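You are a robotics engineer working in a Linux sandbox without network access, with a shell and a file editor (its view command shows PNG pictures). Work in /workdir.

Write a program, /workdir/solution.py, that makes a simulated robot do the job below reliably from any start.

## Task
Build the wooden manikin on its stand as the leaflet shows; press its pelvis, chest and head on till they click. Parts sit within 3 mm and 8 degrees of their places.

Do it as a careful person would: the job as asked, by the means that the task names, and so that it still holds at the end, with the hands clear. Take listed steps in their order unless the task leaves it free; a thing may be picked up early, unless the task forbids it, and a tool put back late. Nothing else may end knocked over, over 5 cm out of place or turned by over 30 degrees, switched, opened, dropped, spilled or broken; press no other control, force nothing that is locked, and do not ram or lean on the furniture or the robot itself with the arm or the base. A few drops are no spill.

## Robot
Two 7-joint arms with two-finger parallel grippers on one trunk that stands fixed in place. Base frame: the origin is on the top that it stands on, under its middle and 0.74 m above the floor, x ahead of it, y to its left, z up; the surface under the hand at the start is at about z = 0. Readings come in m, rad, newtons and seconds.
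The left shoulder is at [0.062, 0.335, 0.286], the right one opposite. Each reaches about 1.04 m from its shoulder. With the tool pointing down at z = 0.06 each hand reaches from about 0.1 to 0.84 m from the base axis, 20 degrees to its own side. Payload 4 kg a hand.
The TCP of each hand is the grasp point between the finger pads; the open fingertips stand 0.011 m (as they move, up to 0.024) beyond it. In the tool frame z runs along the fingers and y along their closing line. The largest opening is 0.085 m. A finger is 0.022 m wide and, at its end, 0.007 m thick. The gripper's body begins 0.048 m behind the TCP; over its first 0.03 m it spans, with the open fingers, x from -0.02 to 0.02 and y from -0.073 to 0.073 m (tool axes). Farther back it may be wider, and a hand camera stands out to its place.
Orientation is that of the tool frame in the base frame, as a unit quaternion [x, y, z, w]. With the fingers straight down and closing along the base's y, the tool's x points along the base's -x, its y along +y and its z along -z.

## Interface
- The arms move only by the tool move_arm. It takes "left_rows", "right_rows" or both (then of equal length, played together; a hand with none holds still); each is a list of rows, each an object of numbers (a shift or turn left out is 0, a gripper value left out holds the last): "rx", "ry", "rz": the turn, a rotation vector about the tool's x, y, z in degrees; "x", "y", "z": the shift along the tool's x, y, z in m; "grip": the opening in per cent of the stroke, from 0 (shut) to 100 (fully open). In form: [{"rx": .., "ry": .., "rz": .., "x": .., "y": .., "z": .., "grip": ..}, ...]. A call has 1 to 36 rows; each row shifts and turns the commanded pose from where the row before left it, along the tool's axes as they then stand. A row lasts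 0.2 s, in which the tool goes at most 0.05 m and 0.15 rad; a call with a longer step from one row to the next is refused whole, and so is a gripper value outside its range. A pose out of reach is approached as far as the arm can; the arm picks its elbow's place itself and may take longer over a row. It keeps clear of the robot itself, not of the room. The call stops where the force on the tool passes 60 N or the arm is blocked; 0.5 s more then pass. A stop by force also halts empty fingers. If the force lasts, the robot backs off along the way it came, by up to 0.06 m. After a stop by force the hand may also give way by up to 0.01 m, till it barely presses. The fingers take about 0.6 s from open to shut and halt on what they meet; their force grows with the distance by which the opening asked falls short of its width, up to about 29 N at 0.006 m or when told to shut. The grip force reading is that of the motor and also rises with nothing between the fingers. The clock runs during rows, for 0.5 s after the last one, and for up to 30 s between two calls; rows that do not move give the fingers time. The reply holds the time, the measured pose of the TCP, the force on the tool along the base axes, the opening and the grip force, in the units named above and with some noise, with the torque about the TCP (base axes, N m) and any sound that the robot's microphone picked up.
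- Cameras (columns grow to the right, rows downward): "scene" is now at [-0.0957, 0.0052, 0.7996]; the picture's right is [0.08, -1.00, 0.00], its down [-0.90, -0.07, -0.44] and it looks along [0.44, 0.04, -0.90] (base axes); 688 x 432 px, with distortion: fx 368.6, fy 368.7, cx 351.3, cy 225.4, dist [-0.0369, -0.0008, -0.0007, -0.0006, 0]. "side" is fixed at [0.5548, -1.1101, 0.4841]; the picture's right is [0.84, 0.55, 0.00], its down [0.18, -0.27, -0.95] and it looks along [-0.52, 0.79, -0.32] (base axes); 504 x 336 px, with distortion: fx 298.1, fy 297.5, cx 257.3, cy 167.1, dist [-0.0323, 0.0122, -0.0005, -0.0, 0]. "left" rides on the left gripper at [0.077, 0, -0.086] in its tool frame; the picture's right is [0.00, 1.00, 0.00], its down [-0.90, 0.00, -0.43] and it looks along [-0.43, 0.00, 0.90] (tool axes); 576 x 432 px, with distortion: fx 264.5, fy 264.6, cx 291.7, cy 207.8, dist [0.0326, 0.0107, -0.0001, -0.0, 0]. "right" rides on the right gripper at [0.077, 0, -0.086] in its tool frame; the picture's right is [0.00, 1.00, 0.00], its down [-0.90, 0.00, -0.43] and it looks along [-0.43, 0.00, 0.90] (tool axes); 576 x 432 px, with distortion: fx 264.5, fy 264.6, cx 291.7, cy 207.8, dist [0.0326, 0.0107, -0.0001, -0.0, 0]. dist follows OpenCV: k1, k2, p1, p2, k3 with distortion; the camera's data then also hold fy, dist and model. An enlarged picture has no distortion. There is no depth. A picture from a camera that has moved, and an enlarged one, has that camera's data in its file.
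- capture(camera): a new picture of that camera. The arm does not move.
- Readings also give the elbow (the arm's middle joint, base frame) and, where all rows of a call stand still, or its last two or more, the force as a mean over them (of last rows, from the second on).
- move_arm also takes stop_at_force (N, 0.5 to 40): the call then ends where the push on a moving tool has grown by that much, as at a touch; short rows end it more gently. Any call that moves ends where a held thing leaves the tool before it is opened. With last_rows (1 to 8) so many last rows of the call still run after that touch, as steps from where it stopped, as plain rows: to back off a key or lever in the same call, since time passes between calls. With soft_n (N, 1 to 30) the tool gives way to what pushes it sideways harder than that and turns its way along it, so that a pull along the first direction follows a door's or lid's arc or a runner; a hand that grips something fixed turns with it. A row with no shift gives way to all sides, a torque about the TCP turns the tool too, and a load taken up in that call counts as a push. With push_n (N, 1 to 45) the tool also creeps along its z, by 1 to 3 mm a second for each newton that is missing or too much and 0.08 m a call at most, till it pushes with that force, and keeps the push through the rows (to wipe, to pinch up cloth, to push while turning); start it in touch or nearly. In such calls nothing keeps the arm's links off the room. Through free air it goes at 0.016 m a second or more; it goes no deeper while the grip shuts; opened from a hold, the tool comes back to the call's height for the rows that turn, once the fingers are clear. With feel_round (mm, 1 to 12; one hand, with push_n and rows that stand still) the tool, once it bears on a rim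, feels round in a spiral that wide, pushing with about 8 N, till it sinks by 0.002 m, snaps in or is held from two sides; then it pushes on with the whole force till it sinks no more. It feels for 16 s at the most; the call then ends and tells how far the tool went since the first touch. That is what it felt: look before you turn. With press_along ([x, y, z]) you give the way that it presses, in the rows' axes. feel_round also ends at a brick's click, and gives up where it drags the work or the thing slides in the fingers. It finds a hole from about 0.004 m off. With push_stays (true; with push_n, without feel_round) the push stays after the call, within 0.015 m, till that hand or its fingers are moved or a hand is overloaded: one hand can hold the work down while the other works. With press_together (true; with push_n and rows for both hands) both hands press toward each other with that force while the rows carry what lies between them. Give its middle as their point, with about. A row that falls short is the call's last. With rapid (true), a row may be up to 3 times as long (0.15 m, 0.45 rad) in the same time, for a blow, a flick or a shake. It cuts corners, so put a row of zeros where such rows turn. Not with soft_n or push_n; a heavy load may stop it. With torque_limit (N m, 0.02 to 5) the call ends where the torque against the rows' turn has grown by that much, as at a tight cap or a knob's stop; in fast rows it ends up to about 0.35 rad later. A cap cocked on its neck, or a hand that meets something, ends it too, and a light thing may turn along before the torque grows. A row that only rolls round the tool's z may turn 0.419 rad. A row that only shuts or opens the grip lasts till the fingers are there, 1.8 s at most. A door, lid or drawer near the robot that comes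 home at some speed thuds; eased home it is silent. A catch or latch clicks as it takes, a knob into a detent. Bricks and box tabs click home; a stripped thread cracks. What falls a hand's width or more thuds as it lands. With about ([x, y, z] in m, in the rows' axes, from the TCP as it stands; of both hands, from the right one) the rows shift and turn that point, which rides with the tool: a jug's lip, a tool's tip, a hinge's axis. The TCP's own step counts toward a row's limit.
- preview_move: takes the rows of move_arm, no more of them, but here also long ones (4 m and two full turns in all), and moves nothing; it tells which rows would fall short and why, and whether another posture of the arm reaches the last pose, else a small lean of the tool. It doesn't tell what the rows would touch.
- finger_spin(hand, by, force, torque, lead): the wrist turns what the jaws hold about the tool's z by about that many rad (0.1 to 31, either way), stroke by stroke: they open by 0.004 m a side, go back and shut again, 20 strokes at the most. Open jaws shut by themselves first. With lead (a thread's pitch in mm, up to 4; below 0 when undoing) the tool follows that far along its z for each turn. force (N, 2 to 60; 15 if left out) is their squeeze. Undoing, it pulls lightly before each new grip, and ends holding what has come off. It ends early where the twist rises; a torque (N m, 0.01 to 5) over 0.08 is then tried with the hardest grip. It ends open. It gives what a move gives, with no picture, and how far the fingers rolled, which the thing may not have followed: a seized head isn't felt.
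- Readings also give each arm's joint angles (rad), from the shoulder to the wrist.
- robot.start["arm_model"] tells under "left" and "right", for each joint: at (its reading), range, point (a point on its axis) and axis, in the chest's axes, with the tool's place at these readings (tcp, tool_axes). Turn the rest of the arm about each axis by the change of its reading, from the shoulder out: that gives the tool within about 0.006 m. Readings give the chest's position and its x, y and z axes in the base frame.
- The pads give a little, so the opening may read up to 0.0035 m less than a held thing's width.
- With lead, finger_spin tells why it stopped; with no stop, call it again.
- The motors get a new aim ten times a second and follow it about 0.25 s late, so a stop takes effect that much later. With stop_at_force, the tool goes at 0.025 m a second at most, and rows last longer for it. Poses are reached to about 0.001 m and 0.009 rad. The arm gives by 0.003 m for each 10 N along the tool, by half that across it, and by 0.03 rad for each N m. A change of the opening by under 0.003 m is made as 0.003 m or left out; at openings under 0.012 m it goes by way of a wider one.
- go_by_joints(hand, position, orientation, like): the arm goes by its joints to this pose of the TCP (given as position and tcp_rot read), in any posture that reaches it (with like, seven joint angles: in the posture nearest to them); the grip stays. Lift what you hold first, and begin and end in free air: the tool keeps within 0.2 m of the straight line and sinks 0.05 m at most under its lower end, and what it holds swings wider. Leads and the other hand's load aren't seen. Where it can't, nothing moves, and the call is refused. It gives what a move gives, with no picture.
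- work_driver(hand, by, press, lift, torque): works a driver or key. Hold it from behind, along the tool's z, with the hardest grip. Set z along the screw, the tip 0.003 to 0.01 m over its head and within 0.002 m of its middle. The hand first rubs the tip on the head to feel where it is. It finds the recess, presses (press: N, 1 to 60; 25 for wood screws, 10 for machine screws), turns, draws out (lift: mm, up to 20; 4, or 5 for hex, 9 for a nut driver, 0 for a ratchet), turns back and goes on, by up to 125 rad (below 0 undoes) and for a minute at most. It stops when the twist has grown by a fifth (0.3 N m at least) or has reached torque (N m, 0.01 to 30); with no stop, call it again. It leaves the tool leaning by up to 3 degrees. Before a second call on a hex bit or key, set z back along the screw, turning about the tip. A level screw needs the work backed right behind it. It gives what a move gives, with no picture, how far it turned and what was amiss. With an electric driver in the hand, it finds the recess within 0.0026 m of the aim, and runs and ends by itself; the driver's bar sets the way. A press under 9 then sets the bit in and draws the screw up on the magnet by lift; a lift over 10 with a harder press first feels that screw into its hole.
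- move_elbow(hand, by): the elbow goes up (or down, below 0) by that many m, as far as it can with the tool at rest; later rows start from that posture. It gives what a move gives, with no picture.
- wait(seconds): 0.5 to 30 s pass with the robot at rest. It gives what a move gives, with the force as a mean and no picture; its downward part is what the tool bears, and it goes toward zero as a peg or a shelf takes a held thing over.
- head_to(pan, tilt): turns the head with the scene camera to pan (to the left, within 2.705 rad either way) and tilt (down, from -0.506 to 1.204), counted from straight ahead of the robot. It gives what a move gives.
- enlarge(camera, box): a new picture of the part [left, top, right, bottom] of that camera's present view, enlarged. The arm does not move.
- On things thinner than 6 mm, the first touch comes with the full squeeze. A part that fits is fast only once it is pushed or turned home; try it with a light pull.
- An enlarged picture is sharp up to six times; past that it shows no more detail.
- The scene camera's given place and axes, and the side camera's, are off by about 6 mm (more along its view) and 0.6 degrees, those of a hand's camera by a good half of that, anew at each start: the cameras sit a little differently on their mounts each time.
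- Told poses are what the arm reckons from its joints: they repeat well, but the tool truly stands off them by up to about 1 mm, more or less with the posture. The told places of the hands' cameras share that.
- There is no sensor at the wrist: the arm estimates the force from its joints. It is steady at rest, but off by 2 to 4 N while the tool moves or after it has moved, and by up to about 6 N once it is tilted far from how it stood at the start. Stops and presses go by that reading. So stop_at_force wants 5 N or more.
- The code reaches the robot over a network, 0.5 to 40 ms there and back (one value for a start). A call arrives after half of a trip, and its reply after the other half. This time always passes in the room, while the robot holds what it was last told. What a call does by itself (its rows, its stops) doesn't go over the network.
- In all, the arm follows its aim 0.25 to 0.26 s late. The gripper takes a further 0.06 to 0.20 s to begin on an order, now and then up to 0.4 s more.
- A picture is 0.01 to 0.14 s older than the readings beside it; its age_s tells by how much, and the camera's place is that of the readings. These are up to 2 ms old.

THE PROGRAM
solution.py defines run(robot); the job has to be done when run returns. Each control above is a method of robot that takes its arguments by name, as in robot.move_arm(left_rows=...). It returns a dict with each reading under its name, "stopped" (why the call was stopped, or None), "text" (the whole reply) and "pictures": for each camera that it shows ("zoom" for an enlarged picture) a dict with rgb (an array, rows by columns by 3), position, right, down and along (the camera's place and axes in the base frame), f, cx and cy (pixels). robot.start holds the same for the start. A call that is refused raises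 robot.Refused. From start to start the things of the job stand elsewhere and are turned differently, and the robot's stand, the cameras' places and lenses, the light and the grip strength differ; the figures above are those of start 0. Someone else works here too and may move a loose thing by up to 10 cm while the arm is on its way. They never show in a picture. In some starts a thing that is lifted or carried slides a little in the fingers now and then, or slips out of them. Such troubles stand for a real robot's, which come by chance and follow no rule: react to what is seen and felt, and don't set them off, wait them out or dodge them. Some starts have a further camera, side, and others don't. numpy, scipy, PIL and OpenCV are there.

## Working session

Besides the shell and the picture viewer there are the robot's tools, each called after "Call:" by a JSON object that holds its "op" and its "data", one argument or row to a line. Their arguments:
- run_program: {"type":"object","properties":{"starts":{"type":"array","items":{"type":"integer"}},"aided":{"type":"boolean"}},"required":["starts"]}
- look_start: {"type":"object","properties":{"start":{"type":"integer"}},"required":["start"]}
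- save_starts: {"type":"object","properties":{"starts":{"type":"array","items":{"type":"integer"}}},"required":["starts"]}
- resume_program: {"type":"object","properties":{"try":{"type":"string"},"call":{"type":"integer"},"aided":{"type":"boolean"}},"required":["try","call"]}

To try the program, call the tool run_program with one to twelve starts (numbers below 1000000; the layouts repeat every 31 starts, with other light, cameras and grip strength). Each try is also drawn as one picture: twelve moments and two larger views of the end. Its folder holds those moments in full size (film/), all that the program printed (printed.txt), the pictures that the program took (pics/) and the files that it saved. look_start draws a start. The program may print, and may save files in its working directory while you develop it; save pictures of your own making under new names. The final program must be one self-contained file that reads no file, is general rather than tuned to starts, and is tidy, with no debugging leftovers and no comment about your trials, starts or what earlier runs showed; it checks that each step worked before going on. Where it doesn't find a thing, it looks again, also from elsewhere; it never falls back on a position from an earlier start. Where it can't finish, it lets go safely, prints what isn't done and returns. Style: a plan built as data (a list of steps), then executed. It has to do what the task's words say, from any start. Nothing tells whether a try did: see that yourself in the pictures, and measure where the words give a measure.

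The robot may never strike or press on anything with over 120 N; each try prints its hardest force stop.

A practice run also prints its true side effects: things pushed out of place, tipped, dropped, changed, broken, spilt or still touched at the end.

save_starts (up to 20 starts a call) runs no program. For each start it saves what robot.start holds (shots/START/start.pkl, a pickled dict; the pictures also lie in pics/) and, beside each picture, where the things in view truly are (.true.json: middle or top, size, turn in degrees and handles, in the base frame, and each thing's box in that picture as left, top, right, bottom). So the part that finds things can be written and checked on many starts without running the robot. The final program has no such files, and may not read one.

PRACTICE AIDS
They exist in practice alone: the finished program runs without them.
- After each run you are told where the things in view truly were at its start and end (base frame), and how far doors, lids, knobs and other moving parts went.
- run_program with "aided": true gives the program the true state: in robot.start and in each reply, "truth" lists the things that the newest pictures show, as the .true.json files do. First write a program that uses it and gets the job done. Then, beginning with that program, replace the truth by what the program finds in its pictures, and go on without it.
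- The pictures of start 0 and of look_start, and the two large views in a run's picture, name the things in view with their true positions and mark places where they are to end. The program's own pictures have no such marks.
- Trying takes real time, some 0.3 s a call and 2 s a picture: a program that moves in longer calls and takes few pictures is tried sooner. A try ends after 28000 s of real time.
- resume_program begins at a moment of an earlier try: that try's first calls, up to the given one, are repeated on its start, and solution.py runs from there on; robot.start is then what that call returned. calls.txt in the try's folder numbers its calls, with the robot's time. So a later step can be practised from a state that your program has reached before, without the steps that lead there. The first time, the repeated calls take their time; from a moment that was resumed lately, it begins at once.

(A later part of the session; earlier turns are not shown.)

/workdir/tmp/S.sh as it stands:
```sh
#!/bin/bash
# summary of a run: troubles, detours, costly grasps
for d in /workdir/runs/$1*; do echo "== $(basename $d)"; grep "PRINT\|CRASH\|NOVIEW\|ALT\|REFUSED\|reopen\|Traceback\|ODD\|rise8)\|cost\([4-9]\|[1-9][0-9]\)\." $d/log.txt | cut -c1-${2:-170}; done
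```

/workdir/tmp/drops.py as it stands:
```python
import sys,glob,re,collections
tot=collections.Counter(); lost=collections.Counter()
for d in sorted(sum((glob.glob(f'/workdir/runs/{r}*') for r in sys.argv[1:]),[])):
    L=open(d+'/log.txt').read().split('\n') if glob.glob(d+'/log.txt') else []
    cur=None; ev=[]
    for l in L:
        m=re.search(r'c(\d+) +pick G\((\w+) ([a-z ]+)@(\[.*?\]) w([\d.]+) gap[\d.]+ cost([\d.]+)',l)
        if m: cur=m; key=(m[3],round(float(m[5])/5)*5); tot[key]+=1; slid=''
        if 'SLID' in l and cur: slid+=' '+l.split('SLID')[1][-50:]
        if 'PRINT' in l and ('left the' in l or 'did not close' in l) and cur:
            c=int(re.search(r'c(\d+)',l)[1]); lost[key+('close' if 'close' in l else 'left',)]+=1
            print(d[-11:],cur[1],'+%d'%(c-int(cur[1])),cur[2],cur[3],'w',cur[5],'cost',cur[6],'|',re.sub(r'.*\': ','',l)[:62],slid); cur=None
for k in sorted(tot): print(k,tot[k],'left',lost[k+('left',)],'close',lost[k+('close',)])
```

Call:
{"op": "run_program", "data": {
  "starts": [31,32,33,34,35,36,37,38,39,40,41,42]
}}

```text
start 31: the program ran to its end; ended at 1336 s after 940 calls; force stops 0; side effects: none; picture: runs/029_start31/film.png
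truly, at the start (base frame, m): manikin foot middle [0.119, 0.218, 0.016], turned -93.0 degrees; manikin shin middle [0.16, 0.354, 0.036], turned 27.0 degrees; manikin thigh middle [0.436, 0.01, 0.036], turned 178.0 degrees; manikin foot middle [0.252, -0.178, 0.03], turned -100.0 degrees; manikin shin middle [0.375, -0.266, 0.036], turned -169.0 degrees; manikin thigh middle [0.138, -0.178, 0.036], turned -170.0 degrees; manikin waist middle [0.163, 0.005, 0.009], turned -112.0 degrees; manikin upper arm middle [0.43, 0.202, 0.008], turned -179.0 degrees; manikin forearm middle [0.27, -0.145, 0.052], turned -93.0 degrees; manikin upper arm middle [0.233, -0.308, 0.008], turned 137.0 degrees; manikin forearm middle [0.267, -0.215, 0.052], turned -93.0 degrees; manikin pelvis middle [0.287, 0.236, 0.027], turned 97.0 degrees; manikin chest middle [0.431, -0.255, 0.017], turned -97.0 degrees; manikin head middle [0.343, 0.394, 0.014], turned 33.0 degrees; manikin leaflet middle [0.597, 0.043, 0.133], turned -90.0 degrees; top rail middle [0.288, -0.475, 0.007], turned 0.0 degrees
truly, at the end (base frame, m): manikin foot middle [0.24, 0.023, 0.026], turned -90.0 degrees; manikin shin middle [0.25, 0.023, 0.067], turned -75.0 degrees; manikin thigh middle [0.25, 0.023, 0.128], turned -100.0 degrees; manikin foot middle [0.241, 0.057, 0.026], turned -90.0 degrees; manikin shin middle [0.25, 0.057, 0.067], turned -79.0 degrees; manikin thigh middle [0.25, 0.057, 0.128], turned 84.0 degrees; manikin waist middle [0.25, 0.041, 0.198], turned -2.0 degrees; manikin upper arm middle [0.25, 0.105, 0.245], turned 90.0 degrees; manikin forearm middle [0.251, -0.056, 0.281], turned -90.0 degrees; manikin upper arm middle [0.25, -0.025, 0.245], turned -90.0 degrees; manikin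 forearm middle [0.25, 0.135, 0.281], turned -90.0 degrees; manikin pelvis middle [0.25, 0.04, 0.188], turned -90.0 degrees; manikin chest middle [0.25, 0.04, 0.243], turned -90.0 degrees; manikin head middle [0.25, 0.04, 0.289], turned 79.0 degrees; acrylic pane middle [0.33, -0.63, 0.053], turned -90.0 degrees; frame base middle [0.235, -0.65, 0.073], turned -90.0 degrees

start 32: the program ran to its end; ended at 1361 s after 887 calls; force stops 0; side effects: none; picture: runs/029_start32/film.png
truly, at the start (base frame, m): manikin foot middle [0.163, 0.123, 0.016], turned -94.0 degrees; manikin shin middle [0.174, 0.264, 0.036], turned 56.0 degrees; manikin thigh middle [0.213, 0.222, 0.05], turned 73.0 degrees; manikin foot middle [0.168, -0.261, 0.016], turned -32.0 degrees; manikin shin middle [0.121, 0.199, 0.036], turned -40.0 degrees; manikin thigh middle [0.435, -0.176, 0.036], turned 158.0 degrees; manikin waist middle [0.427, 0.192, 0.009], turned -45.0 degrees; manikin upper arm middle [0.409, 0.337, 0.008], turned 9.0 degrees; manikin forearm middle [0.281, -0.153, 0.052], turned -90.0 degrees; manikin upper arm middle [0.158, -0.15, 0.008], turned -42.0 degrees; manikin forearm middle [0.281, -0.223, 0.052], turned -90.0 degrees; manikin pelvis middle [0.14, -0.027, 0.013], turned 6.0 degrees; manikin chest middle [0.417, -0.27, 0.017], turned -128.0 degrees; manikin head middle [0.438, 0.059, 0.014], turned 89.0 degrees; manikin leaflet middle [0.584, 0.053, 0.133], turned -87.0 degrees; manikin stand middle [0.25, 0.04, 0.086], turned -90.0 degrees
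truly, at the end (base frame, m): manikin foot middle [0.241, 0.057, 0.026], turned -90.0 degrees; manikin shin middle [0.25, 0.057, 0.067], turned 160.0 degrees; manikin thigh middle [0.25, 0.057, 0.128], turned 47.0 degrees; manikin foot middle [0.241, 0.023, 0.026], turned -90.0 degrees; manikin shin middle [0.25, 0.023, 0.067], turned -30.0 degrees; manikin thigh middle [0.25, 0.023, 0.128], turned 148.0 degrees; manikin waist middle [0.25, 0.04, 0.198], turned -93.0 degrees; manikin upper arm middle [0.25, -0.025, 0.245], turned -90.0 degrees; manikin forearm middle [0.25, -0.056, 0.281], turned -90.0 degrees; manikin upper arm middle [0.25, 0.105, 0.245], turned 90.0 degrees; manikin forearm middle [0.25, 0.136, 0.281], turned -89.0 degrees; manikin pelvis middle [0.25, 0.04, 0.188], turned -90.0 degrees; manikin chest middle [0.25, 0.04, 0.243], turned -90.0 degrees; manikin head middle [0.25, 0.04, 0.289], turned -49.0 degrees; acrylic pane middle [0.33, -0.63, 0.053], turned -90.0 degrees; frame base middle [0.235, -0.65, 0.073], turned -90.0 degrees

start 33: the program ran to its end; ended at 1841 s after 1121 calls; force stops 0; side effects: none; picture: runs/029_start33/film.png
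truly, at the start (base frame, m): manikin foot middle [0.09, 0.259, 0.016], turned 91.0 degrees; manikin shin middle [0.123, 0.095, 0.014], turned -81.0 degrees; manikin thigh middle [0.115, 0.063, 0.036], turned -9.0 degrees; manikin foot middle [0.336, -0.095, 0.007], turned -81.0 degrees; manikin shin middle [0.396, -0.034, 0.036], turned 34.0 degrees; manikin thigh middle [0.114, -0.242, 0.036], turned -38.0 degrees; manikin waist middle [0.129, 0.215, 0.009], turned 137.0 degrees; manikin upper arm middle [0.142, 0.308, 0.014], turned 106.0 degrees; manikin forearm middle [0.236, -0.244, 0.052], turned -88.0 degrees; manikin upper arm middle [0.192, -0.337, 0.021], turned 93.0 degrees; manikin forearm middle [0.238, -0.314, 0.052], turned -88.0 degrees; manikin pelvis middle [0.199, 0.257, 0.027], turned -37.0 degrees; manikin chest middle [0.38, -0.305, 0.017], turned -10.0 degrees; manikin head middle [0.39, 0.138, 0.014], turned 74.0 degrees; manikin leaflet middle [0.542, 0.011, 0.133], turned -88.0 degrees; peg board middle [0.239, 0.193, 0.021], turned -88.0 degrees
truly, at the end (base frame, m): manikin foot middle [0.19, -0.027, 0.026], turned -90.0 degrees; manikin shin middle [0.2, 0.007, 0.067], turned -60.0 degrees; manikin thigh middle [0.2, 0.007, 0.128], turned 44.0 degrees; manikin foot middle [0.191, 0.007, 0.026], turned -91.0 degrees; manikin shin middle [0.2, -0.027, 0.067], turned 51.0 degrees; manikin thigh middle [0.2, -0.027, 0.128], turned -131.0 degrees; manikin waist middle [0.2, -0.01, 0.198], turned -143.0 degrees; manikin upper arm middle [0.2, -0.075, 0.245], turned -90.0 degrees; manikin forearm middle [0.199, 0.086, 0.281], turned -89.0 degrees; manikin upper arm middle [0.2, 0.055, 0.245], turned 90.0 degrees; manikin forearm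 middle [0.201, -0.106, 0.281], turned -91.0 degrees; manikin pelvis middle [0.2, -0.01, 0.188], turned -90.0 degrees; manikin chest middle [0.2, -0.01, 0.243], turned -90.0 degrees; manikin head middle [0.2, -0.01, 0.289], turned 17.0 degrees; acrylic pane middle [0.28, -0.68, 0.053], turned -90.0 degrees; window mount middle [0.32, -0.68, 0.053], turned -90.0 degrees

start 34: the program ran to its end; ended at 1553 s after 1063 calls; force stops 0; side effects: none; picture: runs/029_start34/film.png
truly, at the start (base frame, m): manikin foot middle [0.361, 0.556, 0.016], turned -101.0 degrees; manikin shin middle [0.396, 0.814, 0.036], turned -78.0 degrees; manikin thigh middle [0.425, 0.38, 0.036], turned 95.0 degrees; manikin foot middle [0.428, 0.647, 0.016], turned -143.0 degrees; manikin shin middle [0.437, 0.316, 0.036], turned -104.0 degrees; manikin thigh middle [0.227, 0.298, 0.05], turned 167.0 degrees; manikin waist middle [0.163, 0.587, 0.009], turned 111.0 degrees; manikin upper arm middle [0.311, 0.718, 0.022], turned 78.0 degrees; manikin forearm middle [0.265, 0.296, 0.052], turned -84.0 degrees; manikin upper arm middle [0.408, 0.481, 0.008], turned 148.0 degrees; manikin forearm middle [0.272, 0.226, 0.052], turned -84.0 degrees; manikin pelvis middle [0.147, 0.664, 0.013], turned 2.0 degrees; manikin chest middle [0.339, 0.223, 0.031], turned -105.0 degrees; manikin head middle [0.159, 0.784, 0.014], turned 131.0 degrees; manikin leaflet middle [0.61, 0.588, 0.133], turned -94.0 degrees; window mount middle [0.37, -0.13, 0.053], turned -90.0 degrees
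truly, at the end (base frame, m): manikin foot middle [0.24, 0.523, 0.026], turned -90.0 degrees; manikin shin middle [0.25, 0.557, 0.067], turned 90.0 degrees; manikin thigh middle [0.25, 0.557, 0.128], turned -140.0 degrees; manikin foot middle [0.24, 0.557, 0.026], turned -90.0 degrees; manikin shin middle [0.25, 0.523, 0.067], turned -83.0 degrees; manikin thigh middle [0.25, 0.523, 0.128], turned -176.0 degrees; manikin waist middle [0.25, 0.541, 0.198], turned 139.0 degrees; manikin upper arm middle [0.25, 0.605, 0.245], turned 90.0 degrees; manikin forearm middle [0.25, 0.636, 0.281], turned -89.0 degrees; manikin upper arm middle [0.25, 0.475, 0.245], turned -90.0 degrees; manikin forearm middle [0.25, 0.444, 0.281], turned -89.0 degrees; manikin pelvis middle [0.25, 0.54, 0.188], turned 90.0 degrees; manikin chest middle [0.25, 0.54, 0.243], turned -90.0 degrees; manikin head middle [0.25, 0.54, 0.289], turned 179.0 degrees; peg board middle [0.29, 0.734, 0.021], turned -92.0 degrees; manikin stand middle [0.25, 0.54, 0.086], turned -90.0 degrees

start 35: the program ran to its end; ended at 1450 s after 952 calls; force stops 0; side effects: none; picture: runs/029_start35/film.png
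truly, at the start (base frame, m): manikin foot middle [0.16, 0.02, 0.016], turned -153.0 degrees; manikin shin middle [0.127, -0.038, 0.036], turned -107.0 degrees; manikin thigh middle [0.234, 0.293, 0.05], turned -178.0 degrees; manikin foot middle [0.246, -0.206, 0.016], turned 113.0 degrees; manikin shin middle [0.413, -0.024, 0.036], turned 36.0 degrees; manikin thigh middle [0.406, 0.263, 0.036], turned 113.0 degrees; manikin waist middle [0.293, 0.376, 0.023], turned 55.0 degrees; manikin upper arm middle [0.132, 0.17, 0.008], turned -154.0 degrees; manikin forearm middle [0.281, -0.053, 0.052], turned -90.0 degrees; manikin upper arm middle [0.203, -0.115, 0.022], turned -105.0 degrees; manikin forearm middle [0.281, -0.123, 0.052], turned -90.0 degrees; manikin pelvis middle [0.142, 0.453, 0.013], turned 137.0 degrees; manikin chest middle [0.433, 0.166, 0.017], turned -59.0 degrees; manikin head middle [0.389, 0.369, 0.014], turned -61.0 degrees; manikin leaflet middle [0.577, 0.177, 0.133], turned -85.0 degrees; peg board middle [0.283, -0.05, 0.021], turned -90.0 degrees
truly, at the end (base frame, m): manikin foot middle [0.241, 0.157, 0.026], turned -89.0 degrees; manikin shin middle [0.25, 0.157, 0.067], turned -75.0 degrees; manikin thigh middle [0.25, 0.157, 0.128], turned -99.0 degrees; manikin foot middle [0.241, 0.123, 0.026], turned -90.0 degrees; manikin shin middle [0.25, 0.122, 0.067], turned -103.0 degrees; manikin thigh middle [0.25, 0.122, 0.128], turned 144.0 degrees; manikin waist middle [0.251, 0.14, 0.198], turned 25.0 degrees; manikin upper arm middle [0.25, 0.205, 0.245], turned 90.0 degrees; manikin forearm middle [0.25, 0.235, 0.281], turned -89.0 degrees; manikin upper arm middle [0.25, 0.075, 0.245], turned -90.0 degrees; manikin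 forearm middle [0.249, 0.044, 0.281], turned -90.0 degrees; manikin pelvis middle [0.25, 0.14, 0.188], turned -90.0 degrees; manikin chest middle [0.25, 0.14, 0.243], turned -90.0 degrees; manikin head middle [0.25, 0.14, 0.289], turned -179.0 degrees; frame side middle [0.297, -0.71, 0.051], turned 0.0 degrees; frame side middle [0.297, -0.775, 0.051], turned 0.0 degrees

start 36: the program ran to its end; ended at 1651 s after 1078 calls; force stops 0; side effects: none; picture: runs/029_start36/film.png
truly, at the start (base frame, m): manikin foot middle [0.262, 0.169, 0.03], turned -170.0 degrees; manikin shin middle [0.433, 0.252, 0.036], turned 48.0 degrees; manikin thigh middle [0.244, 0.238, 0.05], turned 63.0 degrees; manikin foot middle [0.381, -0.125, 0.03], turned 161.0 degrees; manikin shin middle [0.136, -0.246, 0.036], turned -78.0 degrees; manikin thigh middle [0.232, -0.202, 0.05], turned -158.0 degrees; manikin waist middle [0.129, 0.212, 0.009], turned -28.0 degrees; manikin upper arm middle [0.163, 0.289, 0.008], turned -98.0 degrees; manikin forearm middle [0.309, -0.15, 0.052], turned -78.0 degrees; manikin upper arm middle [0.395, -0.187, 0.021], turned -148.0 degrees; manikin forearm middle [0.323, -0.219, 0.052], turned -78.0 degrees; manikin pelvis middle [0.217, 0.389, 0.013], turned -100.0 degrees; manikin chest middle [0.122, -0.115, 0.017], turned -125.0 degrees; manikin head middle [0.392, 0.135, 0.014], turned 161.0 degrees; manikin leaflet middle [0.591, -0.018, 0.133], turned -97.0 degrees; peg board middle [0.311, -0.147, 0.021], turned -78.0 degrees
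truly, at the end (base frame, m): manikin foot middle [0.241, 0.057, 0.026], turned -91.0 degrees; manikin shin middle [0.25, 0.023, 0.067], turned -63.0 degrees; manikin thigh middle [0.25, 0.023, 0.128], turned 1.0 degrees; manikin foot middle [0.241, 0.023, 0.026], turned -90.0 degrees; manikin shin middle [0.25, 0.057, 0.067], turned -47.0 degrees; manikin thigh middle [0.25, 0.057, 0.128], turned -90.0 degrees; manikin waist middle [0.251, 0.04, 0.198], turned 167.0 degrees; manikin upper arm middle [0.25, -0.025, 0.245], turned -90.0 degrees; manikin forearm middle [0.25, 0.135, 0.281], turned 90.0 degrees; manikin upper arm middle [0.25, 0.105, 0.245], turned 90.0 degrees; manikin forearm middle [0.25, -0.055, 0.281], turned -89.0 degrees; manikin pelvis middle [0.25, 0.04, 0.188], turned -89.0 degrees; manikin chest middle [0.25, 0.04, 0.243], turned -90.0 degrees; manikin head middle [0.25, 0.04, 0.289], turned -82.0 degrees; acrylic pane middle [0.33, -0.63, 0.053], turned -90.0 degrees; frame base middle [0.235, -0.65, 0.073], turned -90.0 degrees

start 37: the program ran to its end; ended at 1492 s after 965 calls; force stops 0; side effects: none; picture: runs/029_start37/film.png
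truly, at the start (base frame, m): manikin foot middle [0.314, 0.274, 0.03], turned -18.0 degrees; manikin shin middle [0.436, 0.332, 0.036], turned -156.0 degrees; manikin thigh middle [0.283, 0.394, 0.05], turned 150.0 degrees; manikin foot middle [0.416, -0.139, 0.016], turned 22.0 degrees; manikin shin middle [0.163, 0.307, 0.036], turned -77.0 degrees; manikin thigh middle [0.168, 0.033, 0.036], turned -114.0 degrees; manikin waist middle [0.414, 0.277, 0.009], turned 14.0 degrees; manikin upper arm middle [0.137, 0.091, 0.008], turned 153.0 degrees; manikin forearm middle [0.281, -0.053, 0.052], turned -90.0 degrees; manikin upper arm middle [0.401, 0.16, 0.008], turned 160.0 degrees; manikin forearm middle [0.281, -0.123, 0.052], turned -90.0 degrees; manikin pelvis middle [0.355, 0.482, 0.013], turned 174.0 degrees; manikin chest middle [0.403, -0.039, 0.017], turned -2.0 degrees; manikin head middle [0.244, 0.33, 0.028], turned 17.0 degrees; peg board middle [0.283, -0.05, 0.021], turned -90.0 degrees; manikin leaflet middle [0.584, 0.085, 0.133], turned -85.0 degrees
truly, at the end (base frame, m): manikin foot middle [0.241, 0.123, 0.026], turned -90.0 degrees; manikin shin middle [0.25, 0.122, 0.067], turned 54.0 degrees; manikin thigh middle [0.25, 0.123, 0.128], turned 45.0 degrees; manikin foot middle [0.24, 0.157, 0.026], turned -90.0 degrees; manikin shin middle [0.25, 0.157, 0.067], turned -39.0 degrees; manikin thigh middle [0.249, 0.157, 0.128], turned -11.0 degrees; manikin waist middle [0.25, 0.14, 0.198], turned 137.0 degrees; manikin upper arm middle [0.25, 0.075, 0.245], turned -90.0 degrees; manikin forearm middle [0.25, 0.044, 0.281], turned -90.0 degrees; manikin upper arm middle [0.25, 0.205, 0.245], turned 90.0 degrees; manikin forearm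 middle [0.25, 0.236, 0.281], turned 87.0 degrees; manikin pelvis middle [0.25, 0.14, 0.188], turned -89.0 degrees; manikin chest middle [0.25, 0.14, 0.243], turned -90.0 degrees; manikin head middle [0.25, 0.14, 0.289], turned 4.0 degrees; frame side middle [0.297, -0.71, 0.051], turned 0.0 degrees; frame side middle [0.297, -0.775, 0.051], turned 0.0 degrees

start 38: the program ran to its end; ended at 1408 s after 995 calls; force stops 0; side effects: none; picture: runs/029_start38/film.png
truly, at the start (base frame, m): manikin foot middle [0.33, 0.227, 0.03], turned -9.0 degrees; manikin shin middle [0.395, 0.176, 0.036], turned 68.0 degrees; manikin thigh middle [0.149, 0.214, 0.036], turned -124.0 degrees; manikin foot middle [0.316, -0.072, 0.03], turned -148.0 degrees; manikin shin middle [0.284, -0.275, 0.036], turned -172.0 degrees; manikin thigh middle [0.165, -0.069, 0.036], turned 11.0 degrees; manikin waist middle [0.388, 0.233, 0.015], turned -177.0 degrees; manikin upper arm middle [0.168, 0.347, 0.008], turned 94.0 degrees; manikin forearm middle [0.292, -0.166, 0.052], turned -89.0 degrees; manikin upper arm middle [0.23, -0.256, 0.021], turned -107.0 degrees; manikin forearm middle [0.293, -0.236, 0.052], turned -89.0 degrees; manikin pelvis middle [0.113, 0.034, 0.013], turned -40.0 degrees; manikin chest middle [0.425, 0.02, 0.017], turned 94.0 degrees; manikin head middle [0.292, 0.395, 0.014], turned 103.0 degrees; manikin leaflet middle [0.58, 0.117, 0.133], turned -90.0 degrees; peg board middle [0.283, 0.23, 0.021], turned -90.0 degrees
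truly, at the end (base frame, m): manikin foot middle [0.241, 0.023, 0.026], turned -90.0 degrees; manikin shin middle [0.25, 0.023, 0.067], turned 114.0 degrees; manikin thigh middle [0.25, 0.056, 0.128], turned -43.0 degrees; manikin foot middle [0.241, 0.057, 0.026], turned -90.0 degrees; manikin shin middle [0.25, 0.056, 0.067], turned 178.0 degrees; manikin thigh middle [0.25, 0.023, 0.128], turned -45.0 degrees; manikin waist middle [0.25, 0.039, 0.198], turned 93.0 degrees; manikin upper arm middle [0.25, 0.105, 0.245], turned 90.0 degrees; manikin forearm middle [0.25, 0.136, 0.281], turned -88.0 degrees; manikin upper arm middle [0.25, -0.025, 0.245], turned -90.0 degrees; manikin forearm middle [0.25, -0.056, 0.281], turned -90.0 degrees; manikin pelvis middle [0.25, 0.04, 0.188], turned -90.0 degrees; manikin chest middle [0.25, 0.04, 0.243], turned -90.0 degrees; manikin head middle [0.25, 0.04, 0.289], turned 22.0 degrees; acrylic pane middle [0.33, -0.63, 0.053], turned -90.0 degrees; frame base middle [0.235, -0.65, 0.073], turned -90.0 degrees

start 39: the program ran to its end; ended at 1436 s after 1009 calls; force stops 0; side effects: none; picture: runs/029_start39/film.png
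truly, at the start (base frame, m): manikin foot middle [0.361, 0.506, 0.016], turned -54.0 degrees; manikin shin middle [0.348, 0.611, 0.05], turned 61.0 degrees; manikin thigh middle [0.125, 0.586, 0.036], turned 72.0 degrees; manikin foot middle [0.256, 0.11, 0.016], turned 82.0 degrees; manikin shin middle [0.333, 0.183, 0.05], turned -84.0 degrees; manikin thigh middle [0.124, 0.214, 0.036], turned -76.0 degrees; manikin waist middle [0.247, 0.776, 0.009], turned -180.0 degrees; manikin upper arm middle [0.358, 0.767, 0.008], turned -168.0 degrees; manikin forearm middle [0.296, 0.244, 0.052], turned -89.0 degrees; manikin upper arm middle [0.418, 0.185, 0.008], turned -94.0 degrees; manikin forearm middle [0.297, 0.174, 0.052], turned -89.0 degrees; manikin pelvis middle [0.208, 0.534, 0.027], turned 19.0 degrees; manikin chest middle [0.356, 0.393, 0.017], turned 97.0 degrees; manikin head middle [0.305, 0.711, 0.028], turned -34.0 degrees; peg board middle [0.283, 0.63, 0.021], turned -90.0 degrees; top rail middle [0.288, -0.075, 0.007], turned 0.0 degrees
truly, at the end (base frame, m): manikin foot middle [0.241, 0.457, 0.026], turned -89.0 degrees; manikin shin middle [0.25, 0.457, 0.067], turned -166.0 degrees; manikin thigh middle [0.25, 0.424, 0.128], turned -162.0 degrees; manikin foot middle [0.241, 0.423, 0.026], turned -90.0 degrees; manikin shin middle [0.25, 0.424, 0.067], turned -135.0 degrees; manikin thigh middle [0.249, 0.457, 0.128], turned 36.0 degrees; manikin waist middle [0.251, 0.44, 0.198], turned 13.0 degrees; manikin upper arm middle [0.251, 0.505, 0.245], turned 90.0 degrees; manikin forearm middle [0.249, 0.344, 0.281], turned -91.0 degrees; manikin upper arm middle [0.25, 0.375, 0.245], turned -91.0 degrees; manikin forearm middle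 [0.25, 0.535, 0.281], turned -90.0 degrees; manikin pelvis middle [0.25, 0.44, 0.188], turned -90.0 degrees; manikin chest middle [0.25, 0.44, 0.243], turned -91.0 degrees; manikin head middle [0.25, 0.44, 0.289], turned -69.0 degrees; peg board middle [0.283, 0.63, 0.021], turned -90.0 degrees; frame side middle [0.297, -0.475, 0.051], turned 0.0 degrees

start 40: the program ran to its end; ended at 1427 s after 943 calls; force stops 0; side effects: none; picture: runs/029_start40/film.png
truly, at the start (base frame, m): manikin foot middle [0.403, 0.086, 0.016], turned -158.0 degrees; manikin shin middle [0.364, 0.308, 0.05], turned -26.0 degrees; manikin thigh middle [0.136, 0.011, 0.036], turned 82.0 degrees; manikin foot middle [0.259, -0.19, 0.016], turned -38.0 degrees; manikin shin middle [0.149, 0.081, 0.036], turned 149.0 degrees; manikin thigh middle [0.247, 0.011, 0.05], turned 85.0 degrees; manikin waist middle [0.376, 0.469, 0.009], turned 130.0 degrees; manikin upper arm middle [0.282, 0.254, 0.022], turned -87.0 degrees; manikin forearm middle [0.297, -0.056, 0.052], turned -90.0 degrees; manikin upper arm middle [0.153, 0.206, 0.008], turned 118.0 degrees; manikin forearm middle [0.296, -0.126, 0.052], turned -90.0 degrees; manikin pelvis middle [0.243, 0.397, 0.027], turned -119.0 degrees; manikin chest middle [0.152, -0.122, 0.017], turned 26.0 degrees; manikin head middle [0.39, 0.194, 0.014], turned -32.0 degrees; peg board middle [0.299, -0.053, 0.021], turned -90.0 degrees; manikin stand middle [0.25, 0.14, 0.086], turned -90.0 degrees
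truly, at the end (base frame, m): manikin foot middle [0.241, 0.123, 0.026], turned -90.0 degrees; manikin shin middle [0.25, 0.123, 0.067], turned -93.0 degrees; manikin thigh middle [0.25, 0.157, 0.128], turned 87.0 degrees; manikin foot middle [0.241, 0.157, 0.026], turned -91.0 degrees; manikin shin middle [0.25, 0.157, 0.067], turned -124.0 degrees; manikin thigh middle [0.25, 0.123, 0.128], turned 74.0 degrees; manikin waist middle [0.25, 0.14, 0.198], turned -5.0 degrees; manikin upper arm middle [0.25, 0.205, 0.245], turned 90.0 degrees; manikin forearm middle [0.251, 0.044, 0.281], turned -90.0 degrees; manikin upper arm middle [0.25, 0.075, 0.245], turned -90.0 degrees; manikin forearm middle [0.25, 0.235, 0.281], turned -92.0 degrees; manikin pelvis middle [0.25, 0.14, 0.188], turned -90.0 degrees; manikin chest middle [0.25, 0.14, 0.243], turned -90.0 degrees; manikin head middle [0.25, 0.14, 0.289], turned 112.0 degrees; frame side middle [0.297, -0.71, 0.051], turned 0.0 degrees; frame side middle [0.297, -0.775, 0.051], turned 0.0 degrees

start 41: the program ran to its end; ended at 1395 s after 975 calls; force stops 0; side effects: none; picture: runs/029_start41/film.png
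truly, at the start (base frame, m): manikin foot middle [0.392, 0.505, 0.016], turned -151.0 degrees; manikin shin middle [0.427, 0.394, 0.036], turned -151.0 degrees; manikin thigh middle [0.319, 0.689, 0.05], turned 129.0 degrees; manikin foot middle [0.405, 0.577, 0.016], turned -147.0 degrees; manikin shin middle [0.335, 0.422, 0.036], turned -163.0 degrees; manikin thigh middle [0.331, 0.357, 0.011], turned -60.0 degrees; manikin waist middle [0.17, 0.621, 0.009], turned 9.0 degrees; manikin upper arm middle [0.263, 0.793, 0.008], turned 34.0 degrees; manikin forearm middle [0.263, 0.228, 0.052], turned -90.0 degrees; manikin upper arm middle [0.397, 0.147, 0.008], turned 87.0 degrees; manikin forearm middle [0.262, 0.158, 0.052], turned -90.0 degrees; manikin pelvis middle [0.174, 0.554, 0.015], turned -154.0 degrees; manikin chest middle [0.394, 0.269, 0.017], turned -53.0 degrees; manikin head middle [0.152, 0.705, 0.014], turned -176.0 degrees; top rail middle [0.288, -0.075, 0.007], turned 0.0 degrees; peg board middle [0.283, 0.63, 0.021], turned -90.0 degrees
truly, at the end (base frame, m): manikin foot middle [0.24, 0.423, 0.026], turned -90.0 degrees; manikin shin middle [0.25, 0.423, 0.067], turned -132.0 degrees; manikin thigh middle [0.25, 0.423, 0.128], turned 110.0 degrees; manikin foot middle [0.241, 0.457, 0.026], turned -90.0 degrees; manikin shin middle [0.25, 0.457, 0.067], turned -89.0 degrees; manikin thigh middle [0.251, 0.457, 0.128], turned 144.0 degrees; manikin waist middle [0.25, 0.44, 0.198], turned 69.0 degrees; manikin upper arm middle [0.25, 0.505, 0.245], turned 90.0 degrees; manikin forearm middle [0.25, 0.536, 0.281], turned -90.0 degrees; manikin upper arm middle [0.25, 0.375, 0.245], turned -90.0 degrees; manikin forearm middle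 [0.25, 0.344, 0.281], turned -90.0 degrees; manikin pelvis middle [0.25, 0.44, 0.188], turned -90.0 degrees; manikin chest middle [0.25, 0.44, 0.243], turned -90.0 degrees; manikin head middle [0.25, 0.44, 0.289], turned -59.0 degrees; peg board middle [0.283, 0.63, 0.021], turned -90.0 degrees; frame side middle [0.297, -0.475, 0.051], turned 0.0 degrees

start 42: the program ran to its end; ended at 1473 s after 1023 calls; force stops 0; side effects: none; picture: runs/029_start42/film.png
truly, at the start (base frame, m): manikin foot middle [0.394, 0.199, 0.016], turned -26.0 degrees; manikin shin middle [0.423, -0.149, 0.036], turned -176.0 degrees; manikin thigh middle [0.176, 0.313, 0.036], turned -177.0 degrees; manikin foot middle [0.404, 0.006, 0.016], turned 22.0 degrees; manikin shin middle [0.145, -0.077, 0.036], turned 106.0 degrees; manikin thigh middle [0.273, -0.379, 0.05], turned -79.0 degrees; manikin waist middle [0.144, 0.165, 0.009], turned -59.0 degrees; manikin upper arm middle [0.252, 0.313, 0.008], turned -23.0 degrees; manikin forearm middle [0.246, -0.266, 0.052], turned -111.0 degrees; manikin upper arm middle [0.147, -0.344, 0.015], turned -80.0 degrees; manikin forearm middle [0.22, -0.331, 0.052], turned -111.0 degrees; manikin pelvis middle [0.116, 0.206, 0.013], turned -42.0 degrees; manikin chest middle [0.122, -0.192, 0.017], turned 33.0 degrees; manikin head middle [0.421, -0.068, 0.014], turned 55.0 degrees; manikin leaflet middle [0.595, -0.058, 0.133], turned -87.0 degrees; peg board middle [0.283, 0.18, 0.021], turned -90.0 degrees
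truly, at the end (base frame, m): manikin foot middle [0.241, 0.007, 0.026], turned -91.0 degrees; manikin shin middle [0.25, -0.027, 0.067], turned -79.0 degrees; manikin thigh middle [0.25, -0.027, 0.128], turned 93.0 degrees; manikin foot middle [0.24, -0.026, 0.026], turned -90.0 degrees; manikin shin middle [0.25, 0.007, 0.067], turned 135.0 degrees; manikin thigh middle [0.25, 0.007, 0.128], turned 6.0 degrees; manikin waist middle [0.25, -0.011, 0.198], turned -136.0 degrees; manikin upper arm middle [0.251, -0.075, 0.245], turned -90.0 degrees; manikin forearm middle [0.25, -0.105, 0.281], turned -89.0 degrees; manikin upper arm middle [0.25, 0.055, 0.245], turned 90.0 degrees; manikin forearm middle [0.249, 0.086, 0.281], turned -88.0 degrees; manikin pelvis middle [0.25, -0.01, 0.188], turned -90.0 degrees; manikin chest middle [0.25, -0.01, 0.243], turned -90.0 degrees; manikin head middle [0.25, -0.01, 0.289], turned 52.0 degrees; acrylic pane middle [0.33, -0.68, 0.053], turned -90.0 degrees; window mount middle [0.37, -0.68, 0.053], turned -90.0 degrees
```

```bash
cd /workdir; tmp/S.sh 029 170 | grep  "==\|PRINT\|NOVIEW\|reopen\|CRASH\|Trace\|ODD\|cost\([7-9]\|[1-9][0-9]\)\." ; python tmp/drops.py 029 | grep "^("; grep -h "found" runs/029*/log.txt | grep -v "\[\]\|REFUSED"; grep -c "views 3[0-9]" runs/029*/log.txt | tr '\n' ' '
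```

```text
== 029_start31
  849 c786      NOVIEW left
 1035 c940  PRINT The manikin is built.
== 029_start32
  797 c673      NOVIEW right
 1027 c887  PRINT The manikin is built.
== 029_start33
  327 c179   pick G(right foot@[337.04 -95.94   5.7 ] w5.9 gap10.9 cost8.5 z[ 0.39 -0.84 -0.38] rise14)
  646 c491  PRINT Trouble at 'put on the pelvis': the waist is no longer where it was.
  892 c682  PRINT Trouble at 'put on the chest': the chest or its peg is not where it should be.
  917 c699  PRINT Trouble at 'put on the chest': the chest did not stay as it was set down.
 1318 c1121 PRINT The manikin is built.
== 029_start34
  237 c149  PRINT Trouble at 'put on the right foot': the foot does not lie as it seemed to.
  794 c665         ODD ['right hand out of reach, approached as far as the arm can: row 4 (row 4: joint 4 at its end (1 is at the shoulder); short by 0.01 m and 0.0 rad)'
  795 c666         ODD ['right hand out of reach, approached as far as the arm can: row 1 (row 1: joint 4 at its end (1 is at the shoulder); short by 0.007 m and 0.0 rad)
  819 c702      NOVIEW right
 1198 c1063 PRINT The manikin is built.
== 029_start35
  359 c262      NOVIEW right
 1128 c952  PRINT The manikin is built.
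== 029_start36
  410 c359      NOVIEW right
  663 c562      NOVIEW left
 1023 c876  PRINT Trouble at 'put on the right upper arm': the fingers did not close on the upper arm.
 1245 c1078 PRINT The manikin is built.
== 029_start37
 1145 c965  PRINT The manikin is built.
== 029_start38
  261 c196       ODD ['right hand out of reach, approached as far as the arm can: row 4 (row 4: the arm would meet the other arm; short by 0.007 m and 0.0 rad)']
  261 c197       ODD ['right hand out of reach, approached as far as the arm can: row 1 (row 1: the arm would meet the other arm; short by 0.009 m and 0.0 rad)']
 1086 c995  PRINT The manikin is built.
== 029_start39
 1148 c1009 PRINT The manikin is built.
== 029_start40
 1087 c943  PRINT The manikin is built.
== 029_start41
  550 c412   pick G(left pelvis@[174.76 554.4   13.44] w56.9 gap61.9 cost9.4 z[ 0.65 -0.39 -0.65] rise8)
 1127 c975  PRINT The manikin is built.
== 029_start42
  406 c347       ODD ['left hand out of reach, approached as far as the arm can: row 4 (row 4: the arm would meet the other arm; short by 0.005 m and 0.0 rad)']
  406 c348       ODD ['left hand out of reach, approached as far as the arm can: row 1 (row 1: the arm would meet the other arm; short by 0.008 m and 0.0 rad)']
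  889 c798   pick G(left forearm@[ 220.33 -331.87   51.57] w14.7 gap19.7 cost15.4 z[-0.22 -0.32 -0.92] rise8)
  953 c827   pick G(left upper arm@[ 146.72 -344.61   14.11] w71.3 gap85.0 cost11.7 z[-0.75 -0.22 -0.62] rise8)
 1142 c1023 PRINT The manikin is built.
('chest', 35) 1 left 0 close 0
('chest', 50) 17 left 0 close 0
('foot', 5) 26 left 0 close 0
('foot', 10) 5 left 0 close 0
('forearm', 15) 25 left 0 close 0
('head', 30) 12 left 0 close 0
('pelvis', 5) 1 left 0 close 0
('pelvis', 55) 1 left 0 close 0
('pelvis', 60) 16 left 0 close 0
('shin', 20) 25 left 0 close 0
('thigh', 25) 24 left 0 close 0
('upper arm', 15) 24 left 0 close 0
('upper arm', 20) 1 left 0 close 0
('upper arm', 30) 1 left 0 close 1
('upper arm', 70) 1 left 0 close 0
('waist', 30) 12 left 0 close 0
runs/029_start31/log.txt:0 runs/029_start32/log.txt:0 runs/029_start33/log.txt:0 runs/029_start34/log.txt:0 runs/029_start35/log.txt:0 runs/029_start36/log.txt:0 runs/029_start37/log.txt:0 runs/029_start38/log.txt:0 runs/029_start39/log.txt:0 runs/029_start40/log.txt:0 runs/029_start41/log.txt:0 runs/029_start42/log.txt:0 
```

```bash
cd /workdir && ls && ls dev && wc -l dev/*.py && ls runs | tail -5 && cat dev/build.py
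```

```text
dev
pics
runs
shots
solution.py
start0
tmp
__pycache__
a_base.py
b_shapes.py
build.py
c_vision.py
collect.py
d_survey.py
dbg.py
e_arm.py
f_room.py
full.py
g_plan.py
h_job.py
kin_tmp.py
shapefit.py
x0.py
   100 dev/a_base.py
   199 dev/b_shapes.py
    20 dev/build.py
   301 dev/c_vision.py
    90 dev/collect.py
   164 dev/d_survey.py
   149 dev/dbg.py
   416 dev/e_arm.py
   213 dev/f_room.py
  2344 dev/full.py
   364 dev/g_plan.py
   594 dev/h_job.py
    61 dev/kin_tmp.py
   102 dev/shapefit.py
    24 dev/x0.py
  5141 total
029_start38
029_start39
029_start40
029_start41
029_start42
import re,sys,shutil
parts=[]
for n in 'a_base b_shapes c_vision d_survey e_arm f_room g_plan h_job'.split():
    s=open(f'/workdir/dev/{n}.py').read()
    parts.append(re.sub(r'^from [a-h]_\w+ import \*\n+','',s).rstrip('\n')+'\n')
full='\n\n'.join(parts)
open('/workdir/dev/full.py','w').write(full)
if sys.argv[1:]==['final']: open('/workdir/solution.py','w').write(full)
else: open('/workdir/solution.py','w').write('''import sys
sys.path.insert(0,'/workdir/dev')
import full, dbg
dbg.install(vars(full))
full.print=lambda *a: dbg.P('PRINT',*a)
def run(robot):
    try: full.run(robot)
    except Exception as e:
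        import traceback; dbg.P('CRASH',traceback.format_exc()); print('CRASH',repr(e))
    dbg.P('END')
''')
print(full.count('\n'),'lines')
```

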